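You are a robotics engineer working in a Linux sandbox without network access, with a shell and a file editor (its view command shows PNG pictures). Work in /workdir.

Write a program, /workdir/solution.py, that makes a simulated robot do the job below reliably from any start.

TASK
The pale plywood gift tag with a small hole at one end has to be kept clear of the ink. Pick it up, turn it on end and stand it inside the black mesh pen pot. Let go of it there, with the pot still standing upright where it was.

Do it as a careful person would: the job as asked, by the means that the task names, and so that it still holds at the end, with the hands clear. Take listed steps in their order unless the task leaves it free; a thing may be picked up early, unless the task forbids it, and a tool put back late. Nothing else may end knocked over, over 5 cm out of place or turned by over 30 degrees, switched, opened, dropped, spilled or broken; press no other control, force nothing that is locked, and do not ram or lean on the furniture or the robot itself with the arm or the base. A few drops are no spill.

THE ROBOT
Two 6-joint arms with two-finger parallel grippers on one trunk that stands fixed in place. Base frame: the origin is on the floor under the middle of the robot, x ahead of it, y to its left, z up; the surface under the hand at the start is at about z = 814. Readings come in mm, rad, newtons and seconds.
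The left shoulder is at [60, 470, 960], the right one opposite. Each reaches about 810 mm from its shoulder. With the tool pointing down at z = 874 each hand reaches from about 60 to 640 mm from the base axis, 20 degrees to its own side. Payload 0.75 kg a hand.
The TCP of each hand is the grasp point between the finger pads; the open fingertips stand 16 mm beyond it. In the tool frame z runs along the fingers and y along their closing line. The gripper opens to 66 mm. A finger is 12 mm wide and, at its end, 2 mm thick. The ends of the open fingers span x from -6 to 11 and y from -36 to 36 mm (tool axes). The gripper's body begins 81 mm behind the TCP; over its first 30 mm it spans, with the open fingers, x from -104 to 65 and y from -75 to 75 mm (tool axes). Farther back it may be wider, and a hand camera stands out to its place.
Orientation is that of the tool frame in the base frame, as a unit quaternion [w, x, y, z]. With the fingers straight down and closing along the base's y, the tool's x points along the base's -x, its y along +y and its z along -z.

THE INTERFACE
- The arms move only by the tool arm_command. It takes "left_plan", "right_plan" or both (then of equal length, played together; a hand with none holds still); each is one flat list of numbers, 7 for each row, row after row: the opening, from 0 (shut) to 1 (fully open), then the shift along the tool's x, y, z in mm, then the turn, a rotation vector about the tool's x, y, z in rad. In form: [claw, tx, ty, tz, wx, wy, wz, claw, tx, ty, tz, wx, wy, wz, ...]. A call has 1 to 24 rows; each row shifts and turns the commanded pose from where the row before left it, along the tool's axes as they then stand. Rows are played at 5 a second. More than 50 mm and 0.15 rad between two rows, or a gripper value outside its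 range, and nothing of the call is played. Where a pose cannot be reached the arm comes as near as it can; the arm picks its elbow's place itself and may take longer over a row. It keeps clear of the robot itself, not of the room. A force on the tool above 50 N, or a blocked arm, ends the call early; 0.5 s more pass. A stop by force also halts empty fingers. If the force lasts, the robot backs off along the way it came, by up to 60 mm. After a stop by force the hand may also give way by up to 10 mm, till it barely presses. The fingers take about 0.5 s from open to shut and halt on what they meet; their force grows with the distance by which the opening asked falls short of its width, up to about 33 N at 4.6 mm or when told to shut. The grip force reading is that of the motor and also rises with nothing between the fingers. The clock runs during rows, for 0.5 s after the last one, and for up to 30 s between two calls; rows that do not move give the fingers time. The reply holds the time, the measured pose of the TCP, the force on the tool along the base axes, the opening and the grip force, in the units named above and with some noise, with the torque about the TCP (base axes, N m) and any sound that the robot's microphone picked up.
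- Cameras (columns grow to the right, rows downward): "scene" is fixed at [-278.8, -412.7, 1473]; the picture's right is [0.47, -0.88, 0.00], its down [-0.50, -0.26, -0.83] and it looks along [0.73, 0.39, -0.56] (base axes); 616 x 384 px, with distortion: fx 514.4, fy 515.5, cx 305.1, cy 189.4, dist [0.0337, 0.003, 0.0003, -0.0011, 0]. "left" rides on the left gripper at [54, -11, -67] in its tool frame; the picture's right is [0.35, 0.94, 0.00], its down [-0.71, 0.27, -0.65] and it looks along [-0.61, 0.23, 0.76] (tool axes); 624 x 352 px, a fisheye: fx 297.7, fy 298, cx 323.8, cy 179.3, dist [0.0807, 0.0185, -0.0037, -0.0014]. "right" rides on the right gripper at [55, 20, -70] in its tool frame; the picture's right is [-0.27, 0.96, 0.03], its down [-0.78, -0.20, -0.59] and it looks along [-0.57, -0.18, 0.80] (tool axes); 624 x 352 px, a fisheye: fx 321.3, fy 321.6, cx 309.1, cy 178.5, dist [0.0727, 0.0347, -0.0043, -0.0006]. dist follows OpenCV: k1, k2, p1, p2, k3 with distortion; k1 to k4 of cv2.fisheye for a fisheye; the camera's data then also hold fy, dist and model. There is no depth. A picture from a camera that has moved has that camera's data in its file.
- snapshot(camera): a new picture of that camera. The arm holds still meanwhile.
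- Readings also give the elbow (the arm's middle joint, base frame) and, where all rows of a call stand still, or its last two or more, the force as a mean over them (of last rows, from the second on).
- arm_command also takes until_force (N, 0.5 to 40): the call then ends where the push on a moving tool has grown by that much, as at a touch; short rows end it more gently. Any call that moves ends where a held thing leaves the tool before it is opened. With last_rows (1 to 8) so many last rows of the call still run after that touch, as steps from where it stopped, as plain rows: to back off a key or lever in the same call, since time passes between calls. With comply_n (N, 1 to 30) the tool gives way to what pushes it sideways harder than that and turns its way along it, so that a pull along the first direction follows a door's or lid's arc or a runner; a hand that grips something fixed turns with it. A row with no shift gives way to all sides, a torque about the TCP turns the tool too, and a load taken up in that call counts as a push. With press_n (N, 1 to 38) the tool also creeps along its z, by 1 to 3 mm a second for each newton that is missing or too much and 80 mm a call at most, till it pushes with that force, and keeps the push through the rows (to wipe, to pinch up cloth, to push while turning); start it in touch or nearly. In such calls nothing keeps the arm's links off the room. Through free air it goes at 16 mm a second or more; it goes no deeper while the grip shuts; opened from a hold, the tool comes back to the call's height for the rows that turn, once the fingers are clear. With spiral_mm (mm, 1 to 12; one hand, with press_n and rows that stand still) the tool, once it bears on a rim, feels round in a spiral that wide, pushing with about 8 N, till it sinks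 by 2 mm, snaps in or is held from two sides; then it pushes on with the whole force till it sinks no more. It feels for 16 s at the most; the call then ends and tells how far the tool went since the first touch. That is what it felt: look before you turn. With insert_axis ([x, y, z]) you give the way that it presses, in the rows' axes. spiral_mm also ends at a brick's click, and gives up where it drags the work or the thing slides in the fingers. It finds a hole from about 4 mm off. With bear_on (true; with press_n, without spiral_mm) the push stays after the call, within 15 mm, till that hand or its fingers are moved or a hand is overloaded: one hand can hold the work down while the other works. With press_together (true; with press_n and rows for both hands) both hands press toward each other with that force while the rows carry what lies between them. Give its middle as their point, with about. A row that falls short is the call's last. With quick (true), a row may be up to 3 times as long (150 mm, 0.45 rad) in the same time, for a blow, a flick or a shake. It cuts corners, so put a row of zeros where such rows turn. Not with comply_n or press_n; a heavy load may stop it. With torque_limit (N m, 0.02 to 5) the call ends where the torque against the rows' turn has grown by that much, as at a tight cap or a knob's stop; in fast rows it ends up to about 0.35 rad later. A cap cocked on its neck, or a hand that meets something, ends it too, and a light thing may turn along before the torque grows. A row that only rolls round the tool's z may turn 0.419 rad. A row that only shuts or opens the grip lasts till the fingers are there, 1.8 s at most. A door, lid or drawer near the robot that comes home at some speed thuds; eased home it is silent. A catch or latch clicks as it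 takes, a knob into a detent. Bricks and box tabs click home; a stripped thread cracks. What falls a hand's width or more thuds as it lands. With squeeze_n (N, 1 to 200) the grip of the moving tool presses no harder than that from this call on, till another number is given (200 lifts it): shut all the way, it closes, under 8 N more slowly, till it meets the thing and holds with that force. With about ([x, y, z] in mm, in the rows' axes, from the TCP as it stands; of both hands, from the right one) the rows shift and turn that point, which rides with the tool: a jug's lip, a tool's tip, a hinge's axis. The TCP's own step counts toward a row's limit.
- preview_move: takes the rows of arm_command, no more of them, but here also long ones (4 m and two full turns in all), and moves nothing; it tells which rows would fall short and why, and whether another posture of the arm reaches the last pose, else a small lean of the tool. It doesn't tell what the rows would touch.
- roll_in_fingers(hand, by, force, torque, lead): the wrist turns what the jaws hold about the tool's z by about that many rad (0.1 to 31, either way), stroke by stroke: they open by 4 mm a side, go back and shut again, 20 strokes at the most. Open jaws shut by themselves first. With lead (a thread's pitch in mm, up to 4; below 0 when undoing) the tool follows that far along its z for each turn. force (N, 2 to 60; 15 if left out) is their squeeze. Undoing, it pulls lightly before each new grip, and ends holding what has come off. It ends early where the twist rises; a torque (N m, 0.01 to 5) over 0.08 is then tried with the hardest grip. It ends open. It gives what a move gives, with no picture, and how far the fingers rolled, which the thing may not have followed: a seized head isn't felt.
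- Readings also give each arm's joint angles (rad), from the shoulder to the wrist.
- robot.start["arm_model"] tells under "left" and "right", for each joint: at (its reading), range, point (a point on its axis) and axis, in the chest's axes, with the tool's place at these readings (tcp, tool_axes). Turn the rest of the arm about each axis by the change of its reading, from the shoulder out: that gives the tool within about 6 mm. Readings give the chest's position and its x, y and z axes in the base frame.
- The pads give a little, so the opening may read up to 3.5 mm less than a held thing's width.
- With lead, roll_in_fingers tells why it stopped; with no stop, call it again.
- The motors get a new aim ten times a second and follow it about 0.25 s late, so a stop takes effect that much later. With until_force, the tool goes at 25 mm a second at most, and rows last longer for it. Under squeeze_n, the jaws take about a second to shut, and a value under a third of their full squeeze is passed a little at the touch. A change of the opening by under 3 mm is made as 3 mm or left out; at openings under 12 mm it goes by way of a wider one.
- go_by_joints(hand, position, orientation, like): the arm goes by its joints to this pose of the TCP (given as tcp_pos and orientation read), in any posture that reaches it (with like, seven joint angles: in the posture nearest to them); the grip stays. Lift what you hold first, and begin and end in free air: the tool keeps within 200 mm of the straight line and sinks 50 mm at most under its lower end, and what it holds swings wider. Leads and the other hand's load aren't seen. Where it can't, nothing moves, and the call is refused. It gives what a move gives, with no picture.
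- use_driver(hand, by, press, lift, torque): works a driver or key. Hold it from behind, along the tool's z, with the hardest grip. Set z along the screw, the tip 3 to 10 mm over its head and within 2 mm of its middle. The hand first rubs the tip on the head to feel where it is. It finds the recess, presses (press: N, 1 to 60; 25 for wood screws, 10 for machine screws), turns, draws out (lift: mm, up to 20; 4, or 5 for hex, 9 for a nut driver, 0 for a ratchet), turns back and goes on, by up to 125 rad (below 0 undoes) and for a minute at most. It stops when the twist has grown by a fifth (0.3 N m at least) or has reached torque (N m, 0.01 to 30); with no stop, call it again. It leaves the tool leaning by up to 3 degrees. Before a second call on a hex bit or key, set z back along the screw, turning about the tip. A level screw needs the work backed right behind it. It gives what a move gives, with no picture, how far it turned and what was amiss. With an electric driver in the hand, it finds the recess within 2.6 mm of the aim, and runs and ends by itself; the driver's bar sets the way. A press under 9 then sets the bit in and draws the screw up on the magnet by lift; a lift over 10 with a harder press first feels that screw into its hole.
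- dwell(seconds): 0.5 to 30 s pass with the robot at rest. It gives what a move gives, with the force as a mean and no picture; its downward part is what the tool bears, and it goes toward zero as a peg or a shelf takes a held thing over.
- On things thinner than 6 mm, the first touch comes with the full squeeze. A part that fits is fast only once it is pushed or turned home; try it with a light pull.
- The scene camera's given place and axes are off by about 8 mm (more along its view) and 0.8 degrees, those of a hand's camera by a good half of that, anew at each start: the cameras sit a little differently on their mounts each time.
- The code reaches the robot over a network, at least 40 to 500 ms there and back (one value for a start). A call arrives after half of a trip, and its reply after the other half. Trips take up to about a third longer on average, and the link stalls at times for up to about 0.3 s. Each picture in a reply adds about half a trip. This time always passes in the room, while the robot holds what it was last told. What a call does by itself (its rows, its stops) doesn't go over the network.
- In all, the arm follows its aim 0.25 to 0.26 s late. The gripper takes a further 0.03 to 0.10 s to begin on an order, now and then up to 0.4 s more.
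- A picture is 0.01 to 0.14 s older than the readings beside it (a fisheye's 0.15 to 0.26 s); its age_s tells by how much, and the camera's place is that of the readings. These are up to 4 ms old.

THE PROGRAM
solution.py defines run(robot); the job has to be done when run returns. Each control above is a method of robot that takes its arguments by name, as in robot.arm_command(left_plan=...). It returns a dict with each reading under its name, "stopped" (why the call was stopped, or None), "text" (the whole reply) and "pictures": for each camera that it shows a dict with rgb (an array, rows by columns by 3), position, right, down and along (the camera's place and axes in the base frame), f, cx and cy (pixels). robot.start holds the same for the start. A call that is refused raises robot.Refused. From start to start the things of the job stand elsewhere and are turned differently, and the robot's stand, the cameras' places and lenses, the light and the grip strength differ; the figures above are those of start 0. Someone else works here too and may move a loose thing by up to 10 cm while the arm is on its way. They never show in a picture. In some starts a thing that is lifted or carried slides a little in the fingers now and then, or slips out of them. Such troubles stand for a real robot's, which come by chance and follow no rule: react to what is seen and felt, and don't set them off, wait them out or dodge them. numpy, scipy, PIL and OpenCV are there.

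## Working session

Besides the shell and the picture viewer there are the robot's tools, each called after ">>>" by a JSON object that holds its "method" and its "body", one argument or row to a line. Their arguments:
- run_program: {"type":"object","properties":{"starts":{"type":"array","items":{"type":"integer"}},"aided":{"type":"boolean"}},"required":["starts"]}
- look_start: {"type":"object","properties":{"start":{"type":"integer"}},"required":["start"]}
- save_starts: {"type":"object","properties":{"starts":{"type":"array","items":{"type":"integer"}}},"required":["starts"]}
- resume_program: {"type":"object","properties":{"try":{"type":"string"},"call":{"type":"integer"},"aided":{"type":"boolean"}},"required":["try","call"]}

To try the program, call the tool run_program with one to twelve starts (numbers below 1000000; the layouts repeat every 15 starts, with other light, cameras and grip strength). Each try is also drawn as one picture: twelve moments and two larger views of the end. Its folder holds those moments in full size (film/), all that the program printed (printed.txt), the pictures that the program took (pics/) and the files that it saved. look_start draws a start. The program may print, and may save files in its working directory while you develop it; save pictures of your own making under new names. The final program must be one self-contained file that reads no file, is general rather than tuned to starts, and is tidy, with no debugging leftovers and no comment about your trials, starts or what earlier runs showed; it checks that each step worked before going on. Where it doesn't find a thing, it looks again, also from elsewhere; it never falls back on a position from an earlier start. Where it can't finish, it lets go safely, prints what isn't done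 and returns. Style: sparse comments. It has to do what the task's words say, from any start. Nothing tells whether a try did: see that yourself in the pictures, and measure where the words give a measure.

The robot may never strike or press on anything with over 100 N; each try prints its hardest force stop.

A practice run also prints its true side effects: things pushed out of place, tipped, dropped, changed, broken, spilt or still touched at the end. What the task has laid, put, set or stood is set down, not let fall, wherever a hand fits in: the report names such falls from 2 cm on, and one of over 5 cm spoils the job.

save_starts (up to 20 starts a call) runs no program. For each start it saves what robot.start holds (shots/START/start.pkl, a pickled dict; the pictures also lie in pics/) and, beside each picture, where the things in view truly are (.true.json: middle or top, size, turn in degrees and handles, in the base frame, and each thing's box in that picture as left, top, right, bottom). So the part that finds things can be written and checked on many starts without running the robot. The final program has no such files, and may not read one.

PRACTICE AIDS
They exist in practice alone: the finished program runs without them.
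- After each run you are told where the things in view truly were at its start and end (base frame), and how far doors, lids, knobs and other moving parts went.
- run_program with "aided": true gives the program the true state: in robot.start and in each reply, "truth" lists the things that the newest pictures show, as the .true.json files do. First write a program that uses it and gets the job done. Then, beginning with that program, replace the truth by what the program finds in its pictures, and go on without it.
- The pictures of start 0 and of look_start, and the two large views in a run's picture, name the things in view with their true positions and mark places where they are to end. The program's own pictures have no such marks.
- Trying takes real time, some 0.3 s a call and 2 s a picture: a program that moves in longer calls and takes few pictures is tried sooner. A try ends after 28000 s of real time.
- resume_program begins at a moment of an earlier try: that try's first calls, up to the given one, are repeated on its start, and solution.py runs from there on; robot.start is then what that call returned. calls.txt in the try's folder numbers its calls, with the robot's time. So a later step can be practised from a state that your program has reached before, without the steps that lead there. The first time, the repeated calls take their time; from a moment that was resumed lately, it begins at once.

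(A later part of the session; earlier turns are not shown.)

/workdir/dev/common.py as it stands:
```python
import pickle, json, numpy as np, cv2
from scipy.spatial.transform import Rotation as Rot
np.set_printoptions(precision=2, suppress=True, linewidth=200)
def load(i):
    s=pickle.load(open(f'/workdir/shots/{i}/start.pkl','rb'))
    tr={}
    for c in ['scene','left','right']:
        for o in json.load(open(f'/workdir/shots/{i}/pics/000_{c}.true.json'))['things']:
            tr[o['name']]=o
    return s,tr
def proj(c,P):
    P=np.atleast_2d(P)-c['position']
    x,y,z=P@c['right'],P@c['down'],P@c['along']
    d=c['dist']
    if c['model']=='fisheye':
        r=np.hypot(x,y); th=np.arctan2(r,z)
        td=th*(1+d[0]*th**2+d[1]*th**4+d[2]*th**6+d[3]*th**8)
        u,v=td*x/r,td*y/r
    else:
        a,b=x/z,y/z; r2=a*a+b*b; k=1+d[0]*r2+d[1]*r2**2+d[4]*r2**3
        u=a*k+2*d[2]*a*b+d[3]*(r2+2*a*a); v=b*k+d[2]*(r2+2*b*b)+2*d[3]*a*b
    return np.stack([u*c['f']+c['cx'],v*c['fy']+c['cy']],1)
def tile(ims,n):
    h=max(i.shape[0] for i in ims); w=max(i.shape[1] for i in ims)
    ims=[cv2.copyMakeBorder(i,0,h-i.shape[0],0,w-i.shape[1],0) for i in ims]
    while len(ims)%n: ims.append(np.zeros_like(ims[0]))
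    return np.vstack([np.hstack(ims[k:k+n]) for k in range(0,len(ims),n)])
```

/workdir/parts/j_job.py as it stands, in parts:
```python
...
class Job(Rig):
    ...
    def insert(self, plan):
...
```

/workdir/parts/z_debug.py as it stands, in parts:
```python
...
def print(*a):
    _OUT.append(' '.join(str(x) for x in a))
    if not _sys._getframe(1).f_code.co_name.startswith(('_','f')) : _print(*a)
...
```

View /workdir/pics/sheet.png

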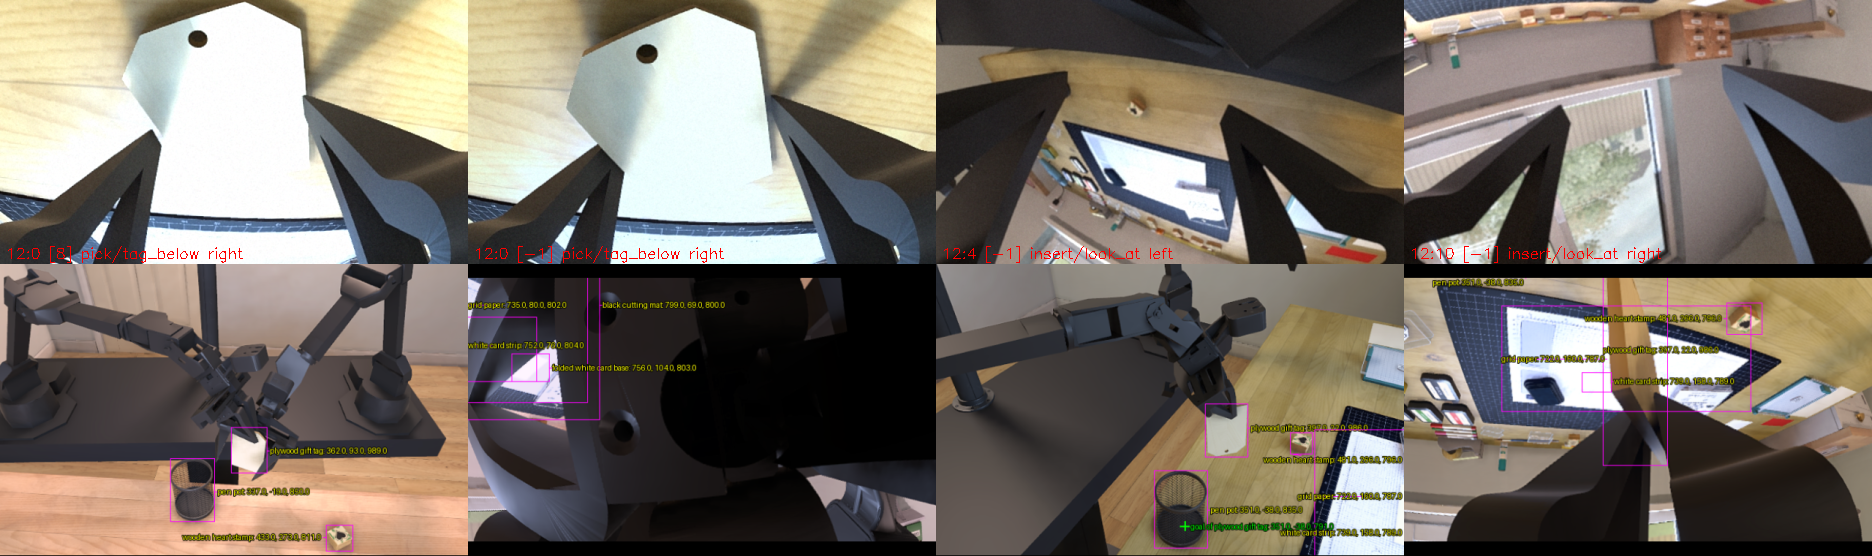

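```bash
cd /workdir; for s in 4 10; do echo == $s; grep PLAN runs/012_start$s/dbg.txt | cut -c1-90; grep -B9 -m1 "pot isn" runs/012_start$s/dbg.txt | grep 'travel\|move' | cut -c1-200; done; echo; grep -h 'travel' runs/01[12]*/dbg.txt | python3 -c "
import sys,re,numpy as np
for l in sys.stdin:
    m=np.array(re.search(r'miss \[(.*?)\]',l).group(1).split(),float)
    if abs(m).max()>2.5: print(l.strip()[:170])
"; for s in 3 6 7 8 9 13 14; do echo == $s $(grep PLAN runs/012_start$s/dbg.txt | tail -1 | grep -o 'end [-0-9]*\|pinch [0-9]*'); grep TRUE runs/012_start$s/dbg.txt | tail -4 | cut -c10-75 | sed 's/\.0//g' | tr '\n' '|'; echo; done; python3 - <<'E'
import pickle,numpy as np
s=pickle.load(open('/workdir/shots/0/start.pkl','rb')); m=s['arm_model']['left']
for k in ('range','point','axis','at'): print(k,np.round(m[k],2).tolist())
E
```

```text
== 4
PLAN left lean 18 along -18 room 24 end 1 xup -1.0 at [ 16. -61. 190.] pinch 20 offs [-0.1
PLAN left lean 12 along -18 room 16 end 1 xup -1.0 at [ 17.  -2. 159.] pinch 40 offs [-0.1
   move c59 left attempt/hand_over miss [-2.4 -9.1 15.3 -0.8  1.7  1.4] F [  5.7  -6.6 -13.5] gap 65.7 held [-285.  139. -127. -335. -178. -178.]
   travel c62 t135.6 left attempt/insert miss [  9.2  30.1  34.7 -48.9 -98.5  14.1] gap 65.7 held [-377. -162. -478.  157.  810. -319.]
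   move c63 right attempt/insert miss [-0.8  1.  -1.  -0.   0.1 -0.1] F [ 2.2  2.1 -7.9] gap 2.6 held [  2. -29. -11.  -9.   7.   4.]
   move c65 right attempt/insert miss [-2.9  0.4 -3.6 -0.6  0.5  0.8] F [-11.5 -10.5  -0.9] gap 2.6 held [ -3. -13.  -7.  -5.  -1.   3.]
   move c66 right attempt/insert miss [ 0.9  0.9  4.7  0.  -0.4  0.1] F [1.9 1.6 5.5] gap 2.6 held [ -4. -10.   2.   1.  -4.  -3.]
   travel c68 t153.9 left insert/look_at miss [-140.4  -93.2   87.  -117.9 -182.3    9.3] gap 65.7 held [1381.  441. -998. -220.   -6.  613.]
== 10
PLAN left lean 12 along 0 room 30 end 1 xup -1.0 at [ 16.  -1. 155.] pinch 10 offs [ 1.4 -
PLAN right lean -0 along 0 room 29 end -1 xup -1.0 at [-51.  44. 194.] pinch 30 offs [ 1.7
   move c59 right attempt/hand_over miss [-0.   0.2  0.3  0.1 -0.2  0.1] F [ 7.4 10.1 -9.7] gap 65.6 held [ -2. -32.  -2.  -2.   1.  -9.]
   travel c62 t136.8 right attempt/insert miss [ 28.1  15.8  30.8  -1.6 -95.8   7.2] gap 65.6 held [-286. -191. -314.   13.  962.  -81.]
   move c63 left attempt/insert miss [ 4.6  7.4 -6.2  0.7 -0.1  1.6] F [-11.5  29.1   0.3] gap 2.8 held [  3.  24. -31.  12.  12. -18.]
   move c64 left attempt/insert miss [ 3.7  0.5  5.1 -0.1  0.1  1. ] F [-13.2  32.    0.1] gap 2.8 held [  6.  22. -18.  15.  -1. -26.]
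   travel c66 t146.4 right insert/look_at miss [ -49.3   44.9  -24.4   63.   -77.1 -115.3] gap 65.6 held [ 1017.   504. -1133.  -415.  -763. -1513.]

travel c62 t136.8 right attempt/insert miss [ 28.1  15.8  30.8  -1.6 -95.8   7.2] gap 65.6 held [-286. -191. -314.   13.  962.  -81.]
travel c66 t146.4 right insert/look_at miss [ -49.3   44.9  -24.4   63.   -77.1 -115.3] gap 65.6 held [ 1017.   504. -1133.  -415.  -763. -1513.]
travel c50 t110.0 left attempt/hand_over miss [ 24.9 -13.9  12.5  29.3  14.2  15. ] gap 54.4 held [-252.  122. -129. -289. -143. -155.]
travel c62 t135.6 left attempt/insert miss [  9.2  30.1  34.7 -48.9 -98.5  14.1] gap 65.7 held [-377. -162. -478.  157.  810. -319.]
travel c68 t153.9 left insert/look_at miss [-140.4  -93.2   87.  -117.9 -182.3    9.3] gap 65.7 held [1381.  441. -998. -220.   -6.  613.]
== 3 end -1 pinch 20
 pot [386, -14, 753] 0 tag [ 1.  1. 62.] tilt 90 z [773, 8| pot [386, -14, 753] 0 tag [2. 2. 0.] tilt 90 z [712, 795.| pot [386, -14, 753] 0 tag [2. 3. 0.] tilt 90 z [712, 795.| pot [386, -14, 753] 0 tag [2. 3. 0.] tilt 90 z [712, 795.|
== 6 end -1 pinch 10
 pot [348, -126, 763] 0 tag [-2.  2. 64.] tilt 91 z [785, | pot [348, -126, 763] 0 tag [-1.  3.  0.] tilt 90 z [720, | pot [348, -126, 763] 0 tag [-2.  4.  0.] tilt 92 z [720, | pot [348, -126, 763] 0 tag [-2.  4.  0.] tilt 92 z [720, |
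== 7 end -1 pinch 20
 pot [323, -37, 778] 0 tag [ 1.  0. 64.] tilt 89 z [798, 8| pot [323, -37, 778] 0 tag [1. 3. 0.] tilt 89 z [735, 821.| pot [323, -37, 778] 0 tag [3. 2. 0.] tilt 86 z [735, 821.| pot [323, -37, 778] 0 tag [6. 1. 0.] tilt 82 z [735, 821.|
== 8 end 1 pinch 40
 pot [419, -1, 771] 0 tag [ 0.  3. 63.] tilt 85 z [791, 87| pot [418, 2, 773] 2 tag [2. 0. 0.] tilt 85 z [730, 816]| pot [416, 6, 773] 3 tag [ 1. -1.  0.] tilt 85 z [729, 817| pot [415, 6, 771] 0 tag [ 0. -1.  0.] tilt 87 z [729, 814|
== 9 end 1 pinch 50
 pot [392, -103, 855] 0 tag [-1.  1. 72.] tilt 91 z [880, | pot [392, -102, 855] 0 tag [0. 3. 3.] tilt 91 z [811, 905| pot [389, -104, 855] 0 tag [3. 4. 0.] tilt 90 z [807, 902| pot [388, -105, 855] 0 tag [8. 4. 0.] tilt 85 z [808, 902|
== 13 end 1 pinch 0
 pot [358, -213, 755] 0 tag [-2.  1. 62.] tilt 91 z [775, | pot [358, -213, 755] 0 tag [-2.  3.  0.] tilt 91 z [713, | pot [358, -213, 755] 0 tag [-1.  3.  0.] tilt 90 z [713, | pot [358, -213, 755] 0 tag [-2.  3.  0.] tilt 91 z [713, |
== 14 end 1 pinch 10
 pot [340, -126, 783] 0 tag [-3.  1. 62.] tilt 92 z [802, | pot [340, -126, 783] 0 tag [-1.  5.  0.] tilt 92 z [740, | pot [340, -126, 783] 0 tag [2. 3. 0.] tilt 91 z [740, 826| pot [340, -126, 783] 0 tag [2. 3. 0.] tilt 92 z [740, 827|
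range [[-3.05, 3.05], [-1.82, 1.22], [0.0, 0.0], [0.03, 3.11], [-3.05, 3.05], [-1.83, 2.2], [-3.05, 3.05]]
point [[60.0, 470.0, -48.0], [60.0, 470.0, 0.0], [60.0, 470.0, 0.0], [160.6, 281.3, 218.7], [246.0, 121.1, 302.5], [288.7, 41.0, 344.4], [288.0, 42.3, 239.7]]
axis [[0.0, 0.0, -1.0], [0.88, 0.47, 0.0], [0.0, 0.0, 0.0], [0.88, 0.47, 0.0], [-0.43, 0.8, -0.42], [0.88, 0.47, -0.0], [0.01, -0.01, 1.0]]
at [1.08, 0.58, 0.0, 0.56, 0.0, 2.02, 1.08]
```

```bash
cd /workdir; grep -h TEXT runs/01[12]*/dbg.txt | cut -c1-200 | head; sed -n '58,63p' runs/012_start10/calls.txt | cut -c1-260; sed -n '48,51p' runs/012_start4/calls.txt | cut -c1-260; ls runs/012_start4/film runs/012_start10/film; python3 - <<'E'
import sys; sys.path.insert(0,'/workdir/dev')
from common import *
import glob
o=[]
for s,ix in ((4,(7,8,9,11)),(10,(8,9,10,11))):
    f=sorted(glob.glob(f'/workdir/runs/012_start{s}/film/*'))
    o+=[cv2.resize(cv2.imread(f[i]),(480,300),interpolation=cv2.INTER_AREA) for i in ix]
cv2.imwrite('/workdir/pics/sheet.png',tile(o,4))
E
```

```text
  TEXT 36 attempt/insert stops so far: 1, the hardest at 50 N
  TEXT 49 attempt/insert stops so far: 1, the hardest at 50 N
  TEXT 50 attempt/recover stops so far: 1, the hardest at 50 N
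  TEXT 51 attempt/insert stops so far: 1, the hardest at 50 N
  TEXT 52 attempt/insert stops so far: 1, the hardest at 50 N
58 129.3 s arm_command
59 131.9 s arm_command
60 132.2 s snapshot
61 135.8 s arm_command
62 136.8 s arm_command
63 140.3 s arm_command
48 103.1 s arm_command
49 108.7 s arm_command
50 110.0 s arm_command
51 110.2 s snapshot
runs/012_start10/film:
00_0s.png
01_10s.png
02_27s.png
03_39s.png
04_51s.png
05_60s.png
06_74s.png
07_88s.png
08_100s.png
09_116s.png
10_136s.png
11_148s.png

runs/012_start4/film:
00_0s.png
01_11s.png
02_27s.png
03_40s.png
04_53s.png
05_63s.png
06_79s.png
07_92s.png
08_109s.png
09_125s.png
10_143s.png
11_157s.png
```

View /workdir/pics/sheet.png

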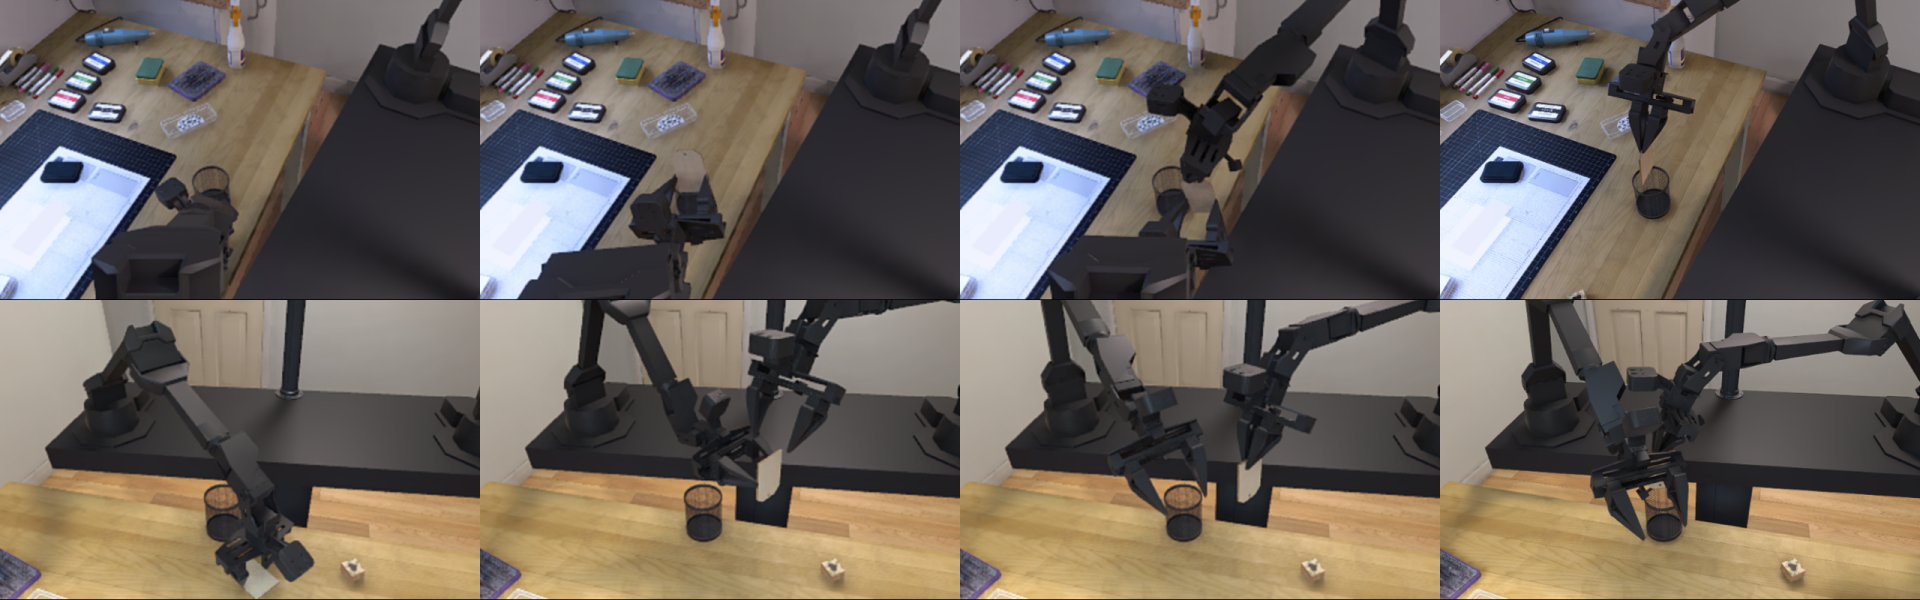

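```bash
cd /workdir; cat > solution.py <<'E'
def run(robot):
    print([k for k in robot.start])
    print('\n'.join(l for l in robot.start['text'].split('\n') if not any(w in l[:24] for w in ('force','torque','elbow','chest','gap','orientation'))))
    r=robot.preview_move(left_plan=[1,0,0,-5,0,0,0, 1,0,0,900,0,0,0])
    print({k:v for k,v in r.items()})
E
```

```text
(no output)
```

>>> {"method": "resume_program", "body": {
  "try": "012_start10",
  "call": 61
}}

```text
start 10: the program ran to its end; ended at 136 s after 1 calls; force stops 0; side effects: tag is still touched; picture: runs/013_start10/film.png
truly, at the start (base frame, mm): plywood gift tag middle [350.0, -20.0, 734.0], turned -150.0 degrees; pen pot middle [298.0, -135.0, 780.0], turned -46.0 degrees; wooden heart stamp middle [389.0, 127.0, 743.0], turned -150.0 degrees; grid paper middle [690.0, -4.0, 735.0], its own corners [[577.0, 219.0, 735.0], [533.0, -198.0, 735.0], [803.0, -227.0, 735.0], [848.0, 190.0, 735.0]], 100% lying open; white card strip middle [706.0, -8.0, 737.0], its own corners [[687.0, 63.0, 738.0], [669.0, -72.0, 737.0], [725.0, -79.0, 737.0], [742.0, 56.0, 738.0]], 100% lying open
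truly, at the end (base frame, mm): plywood gift tag middle [366.0, -7.0, 937.0], turned 101.0 degrees; pen pot middle [298.0, -135.0, 780.0], turned -46.0 degrees; wooden heart stamp middle [389.0, 127.0, 743.0], turned -150.0 degrees; grid paper middle [690.0, -4.0, 735.0], its own corners [[577.0, 219.0, 735.0], [533.0, -198.0, 735.0], [803.0, -227.0, 735.0], [848.0, 190.0, 735.0]], 100% lying open; white card strip middle [706.0, -8.0, 737.0], its own corners [[687.0, 63.0, 738.0], [669.0, -72.0, 737.0], [725.0, -79.0, 737.0], [742.0, 56.0, 738.0]], 100% lying open; long acrylic block middle [544.0, -384.0, 744.0], turned -101.0 degrees; folded white card base middle [710.0, 18.0, 736.0], its own corners [[668.0, 91.0, 737.0], [653.0, -44.0, 737.0], [653.0, -44.0, 736.0], [668.0, 91.0, 736.0]], 52% lying open; poppy field cling stamp middle [544.0, -384.0, 734.0], turned 79.0 degrees; black ink pad middle [746.0, -152.0, 744.0], turned -74.0 degrees; black cutting mat middle [750.0, -15.0, 734.0], turned -96.0 degrees; dragonfly cling stamp middle [716.0, 142.0, 739.0], turned -85.0 degrees
truly, parts that move: poppy stamp case lid turns from 0 (shut) to 184 (open) degrees: -0 at the start, -0 to -0 on the way, -0 at the end
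['stopped', 'text', 't', 'left_tcp_pos', 'left_orientation', 'left_force', 'left_ft_torque', 'left_finger_gap', 'left_grasp_force', 'left_joint angles', 'left_elbow', 'right_tcp_pos', 'right_orientation', 'right_force', 'right_ft_torque', 'right_finger_gap', 'right_grasp_force', 'right_joint angles', 'right_elbow', 'right hand out of reach, approached as far as the arm can', "right joints allow a turn about the tool's z of", 'chest position', 'chest axes', 'pictures', 'arm_model']
t: 135.8
left_tcp_pos: [374.0, -5.7, 975.0]
left_joint angles: [1.042, 0.469, 0.0, 1.26, -0.188, 0.981, 0.435]
right_tcp_pos: [450.7, -109.0, 969.1]
right_joint angles: [0.747, 0.188, 0.0, 1.976, 0.058, -0.024, 0.079]
right hand out of reach, approached as far as the arm can: row 12 (row 12: the arm can't take that pose from this posture; short by 4.0 mm and 0.017 rad)
right joints allow a turn about the tool's z of: [3.84, -4.712]
{'stopped': None, 'text': 'left hand would fall short: row 2 (row 2: joint 2 at its end (1 is at the shoulder); short by 632.0 mm and 0.0 rad; no clear posture reaches the last pose from here)', 'left hand would fall short': 'row 2 (row 2: joint 2 at its end (1 is at the shoulder); short by 632.0 mm and 0.0 rad; no clear posture reaches the last pose from here)', 'pictures': {}}
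```

>>> {"method": "resume_program", "body": {
  "try": "012_start4",
  "call": 49
}}

```text
start 4: the program ran to its end; ended at 109 s after 1 calls; force stops 0; side effects: tag is still touched; picture: runs/014_start4/film.png
truly, at the start (base frame, mm): plywood gift tag middle [323.0, 75.0, 714.0], turned -17.0 degrees; pen pot middle [345.0, -32.0, 758.0], turned -131.0 degrees; wooden heart stamp middle [351.0, 223.0, 723.0], turned -126.0 degrees; long acrylic block middle [531.0, -215.0, 723.0], turned -119.0 degrees; poppy field cling stamp middle [531.0, -215.0, 714.0], turned 61.0 degrees; grid paper middle [618.0, 191.0, 715.0], its own corners [[468.0, 376.0, 715.0], [510.0, -21.0, 715.0], [767.0, 6.0, 715.0], [726.0, 403.0, 715.0]], 100% lying open
truly, at the end (base frame, mm): plywood gift tag middle [306.0, 17.0, 912.0], turned -36.0 degrees; pen pot middle [345.0, -32.0, 758.0], turned -131.0 degrees; wooden heart stamp middle [351.0, 223.0, 723.0], turned -126.0 degrees; stamp cleaner spray trigger middle [532.0, -463.0, 879.0], turned to -0.0 degrees (shut 0.0, open 20.0); long acrylic block middle [531.0, -215.0, 723.0], turned -119.0 degrees; poppy field cling stamp middle [531.0, -215.0, 714.0], turned 61.0 degrees; stamp cleaner spray middle [547.0, -488.0, 816.0], turned -59.0 degrees; grid paper middle [618.0, 191.0, 715.0], its own corners [[468.0, 376.0, 715.0], [510.0, -21.0, 715.0], [767.0, 6.0, 715.0], [726.0, 403.0, 715.0]], 100% lying open; white card strip middle [633.0, 190.0, 717.0], its own corners [[601.0, 253.0, 717.0], [612.0, 124.0, 717.0], [665.0, 128.0, 717.0], [654.0, 257.0, 717.0]], 100% lying open; folded white card base middle [632.0, 215.0, 716.0], its own corners [[579.0, 275.0, 717.0], [592.0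, 146.0, 717.0], [592.0, 146.0, 715.0], [579.0, 275.0, 715.0]], 52% lying open; black ink pad middle [699.0, 64.0, 724.0], turned -62.0 degrees
truly, parts that move: stamp cleaner spray trigger turns from 0 (shut) to 20 (open) degrees: -0 at the start, -0 to -0 on the way, -0 at the end
['stopped', 'text', 't', 'left_tcp_pos', 'left_orientation', 'left_force', 'left_ft_torque', 'left_finger_gap', 'left_grasp_force', 'left_joint angles', 'left_elbow', 'right_tcp_pos', 'right_orientation', 'right_force', 'right_ft_torque', 'right_finger_gap', 'right_grasp_force', 'right_joint angles', 'right_elbow', "left joints allow a turn about the tool's z of", 'chest position', 'chest axes', 'pictures', 'arm_model']
t: 108.7
left_tcp_pos: [305.2, 41.3, 907.4]
left_joint angles: [0.967, 0.525, 0.0, 2.295, -0.22, -1.267, 0.328]
right_tcp_pos: [380.9, -395.3, 1137.7]
right_joint angles: [0.251, -0.119, 0.0, 1.447, -0.038, 1.742, -0.077]
left joints allow a turn about the tool's z of: [2.269, -2.618]
{'stopped': None, 'text': 'left hand would fall short: row 2 (row 2: joint 2 at its end (1 is at the shoulder); short by 603.0 mm and 0.0 rad; no clear posture reaches the last pose from here)', 'left hand would fall short': 'row 2 (row 2: joint 2 at its end (1 is at the shoulder); short by 603.0 mm and 0.0 rad; no clear posture reaches the last pose from here)', 'pictures': {}}
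```

>>> {"method": "resume_program", "body": {
  "try": "012_start4",
  "call": 50
}}

```text
start 4: the program ran to its end; ended at 111 s after 1 calls; force stops 0; side effects: tag is still touched; picture: runs/015_start4/film.png
truly, at the start (base frame, mm): plywood gift tag middle [323.0, 75.0, 714.0], turned -17.0 degrees; pen pot middle [345.0, -32.0, 758.0], turned -131.0 degrees; wooden heart stamp middle [351.0, 223.0, 723.0], turned -126.0 degrees; long acrylic block middle [531.0, -215.0, 723.0], turned -119.0 degrees; poppy field cling stamp middle [531.0, -215.0, 714.0], turned 61.0 degrees; grid paper middle [618.0, 191.0, 715.0], its own corners [[468.0, 376.0, 715.0], [510.0, -21.0, 715.0], [767.0, 6.0, 715.0], [726.0, 403.0, 715.0]], 100% lying open
truly, at the end (base frame, mm): plywood gift tag middle [247.0, 19.0, 889.0], turned -28.0 degrees; pen pot middle [345.0, -32.0, 758.0], turned -131.0 degrees; wooden heart stamp middle [351.0, 223.0, 723.0], turned -126.0 degrees; stamp cleaner spray trigger middle [532.0, -463.0, 879.0], turned to -0.0 degrees (shut 0.0, open 20.0); stamp cleaner spray middle [547.0, -488.0, 816.0], turned -59.0 degrees; long acrylic block middle [531.0, -215.0, 723.0], turned -119.0 degrees; poppy field cling stamp middle [531.0, -215.0, 714.0], turned 61.0 degrees; grid paper middle [618.0, 191.0, 715.0], its own corners [[468.0, 376.0, 715.0], [510.0, -21.0, 715.0], [767.0, 6.0, 715.0], [726.0, 403.0, 715.0]], 100% lying open
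truly, parts that move: stamp cleaner spray trigger turns from 0 (shut) to 20 (open) degrees: -0 at the start, -0 to -0 on the way, -0 at the end
['stopped', 'text', 't', 'left_tcp_pos', 'left_orientation', 'left_force', 'left_ft_torque', 'left_finger_gap', 'left_grasp_force', 'left_joint angles', 'left_elbow', 'left hand out of reach, approached as far as the arm can', 'right_tcp_pos', 'right_orientation', 'right_force', 'right_ft_torque', 'right_finger_gap', 'right_grasp_force', 'right_joint angles', 'right_elbow', "left joints allow a turn about the tool's z of", 'chest position', 'chest axes', 'pictures', 'arm_model']
t: 110.2
left_tcp_pos: [246.4, 41.4, 878.4]
left_joint angles: [1.089, 0.611, 0.0, 2.368, -0.171, -1.424, 0.344]
left hand out of reach, approached as far as the arm can: row 3 (row 3: the arm would meet the robot's body; short by 9.0 mm and 0.017 rad)
right_tcp_pos: [380.9, -395.3, 1137.7]
right_joint angles: [0.251, -0.119, 0.0, 1.447, -0.038, 1.742, -0.077]
left joints allow a turn about the tool's z of: [0.524, 0.0]
{'stopped': None, 'text': "left hand would fall short: row 1, 2 (row 1: the arm would meet the robot's body; short by 3.0 mm and 0.0 rad; no clear posture reaches the last pose from here)", 'left hand would fall short': "row 1, 2 (row 1: the arm would meet the robot's body; short by 3.0 mm and 0.0 rad; no clear posture reaches the last pose from here)", 'pictures': {}}
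```

```bash
cd /workdir; grep 'travel\|move' runs/012_start10/dbg.txt | sed 's/miss.*held//; s/attempt.//' | awk '{printf "%s; ", $0}' | tr -s ' ' | cut -c1-2600
```

```text
 travel c4 t10.1 left find/look_at [ 2. 1. -5. -0. -2. -2.]; travel c6 t14.5 right survey/look_at [ -1. -12. 4. 5. -6. -4.]; travel c8 t18.0 left find/look_at [ -2. -18. -2. 3. -1. -1.]; travel c10 t21.3 right survey/look_at [-2. -2. -3. 3. -7. -3.]; travel c12 t26.8 right pick [ 1. -15. -13. -2. 4. 2.]; travel c13 t31.8 left pick [ -2. -1. -10. 2. 3. -1.]; move c14 left pick [ 3. -1. -3. -1. -3. 1.]; move c16 left pick [ 2. 0. -8. -1. 2. 1.]; move c18 left pick [ 3. -3. -5. 1. -2. -0.]; move c20 left pick [ 2. 6. -2. 5. -7. -4.]; move c23 left pick [ 1. -34. -0. 1. -3. -1.]; move c26 left recover [ -1. -19. 2. 3. -5. -4.]; travel c29 t65.8 left find/look_at [ 0. -10. 3. 6. 2. 0.]; travel c31 t70.4 right survey/look_at [ 7. -20. -3. -12. -5. 11.]; travel c33 t73.6 left find/look_at [ -4. -11. 6. 2. -3. -4.]; travel c35 t77.0 right survey/look_at [ -3. -8. -16. -12. -0. 10.]; travel c37 t82.9 left pick [ 12. -5. -12. -16. 5. 9.]; travel c38 t86.1 right pick [ -1. -9. -23. -11. 13. 8.]; move c39 right pick [ -4. -8. -22. -10. 9. 3.]; move c41 right pick [ -3. -7. -25. -10. 10. 6.]; move c43 right pick [ -3. -8. -21. -10. 9. 7.]; move c45 right pick [ -2. -5. -15. -10. 2. -0.]; move c48 right pick [ -1. -33. -23. -9. 11. 6.]; travel c49 t108.8 right hand_over [ -3. -31. -2. -3. -1. -11.]; travel c51 t114.4 left hand_over [-2. 6. -2. 2. -6. -3.]; move c52 left hand_over [ -3. -10. -2. -0. -2. -3.]; move c53 left hand_over [ 0. 11. 2. -1. -1. -1.]; move c54 left hand_over [ -2. -16. 6. 0. -2. -2.]; move c55 left hand_over [ -2. -15. 7. 0. -4. -3.]; move c59 right hand_over [ -2. -32. -2. -2. 1. -9.]; travel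 c62 t136.8 right insert [-286. -191. -314. 13. 962. -81.]; move c63 left insert [ 3. 24. -31. 12. 12. -18.]; move c64 left insert [ 6. 22. -18. 15. -1. -26.]; travel c66 t146.4 right insert/look_at [ 1017. 504. -1133. -415. -763. -1513.]; REFUSED arm_command insert row 1 steps farther than a row can; nothing moved; setback: row 1 steps farther than a row can; nothing moved; REFUSED arm_command insert row 1 steps farther than a row can; nothing moved; setback: row 1 steps farther than a row can; nothing moved; REFUSED arm_command insert row 1 steps farther than a row can; nothing moved; setback: row 1 steps farther than a row can; nothing moved; 
```

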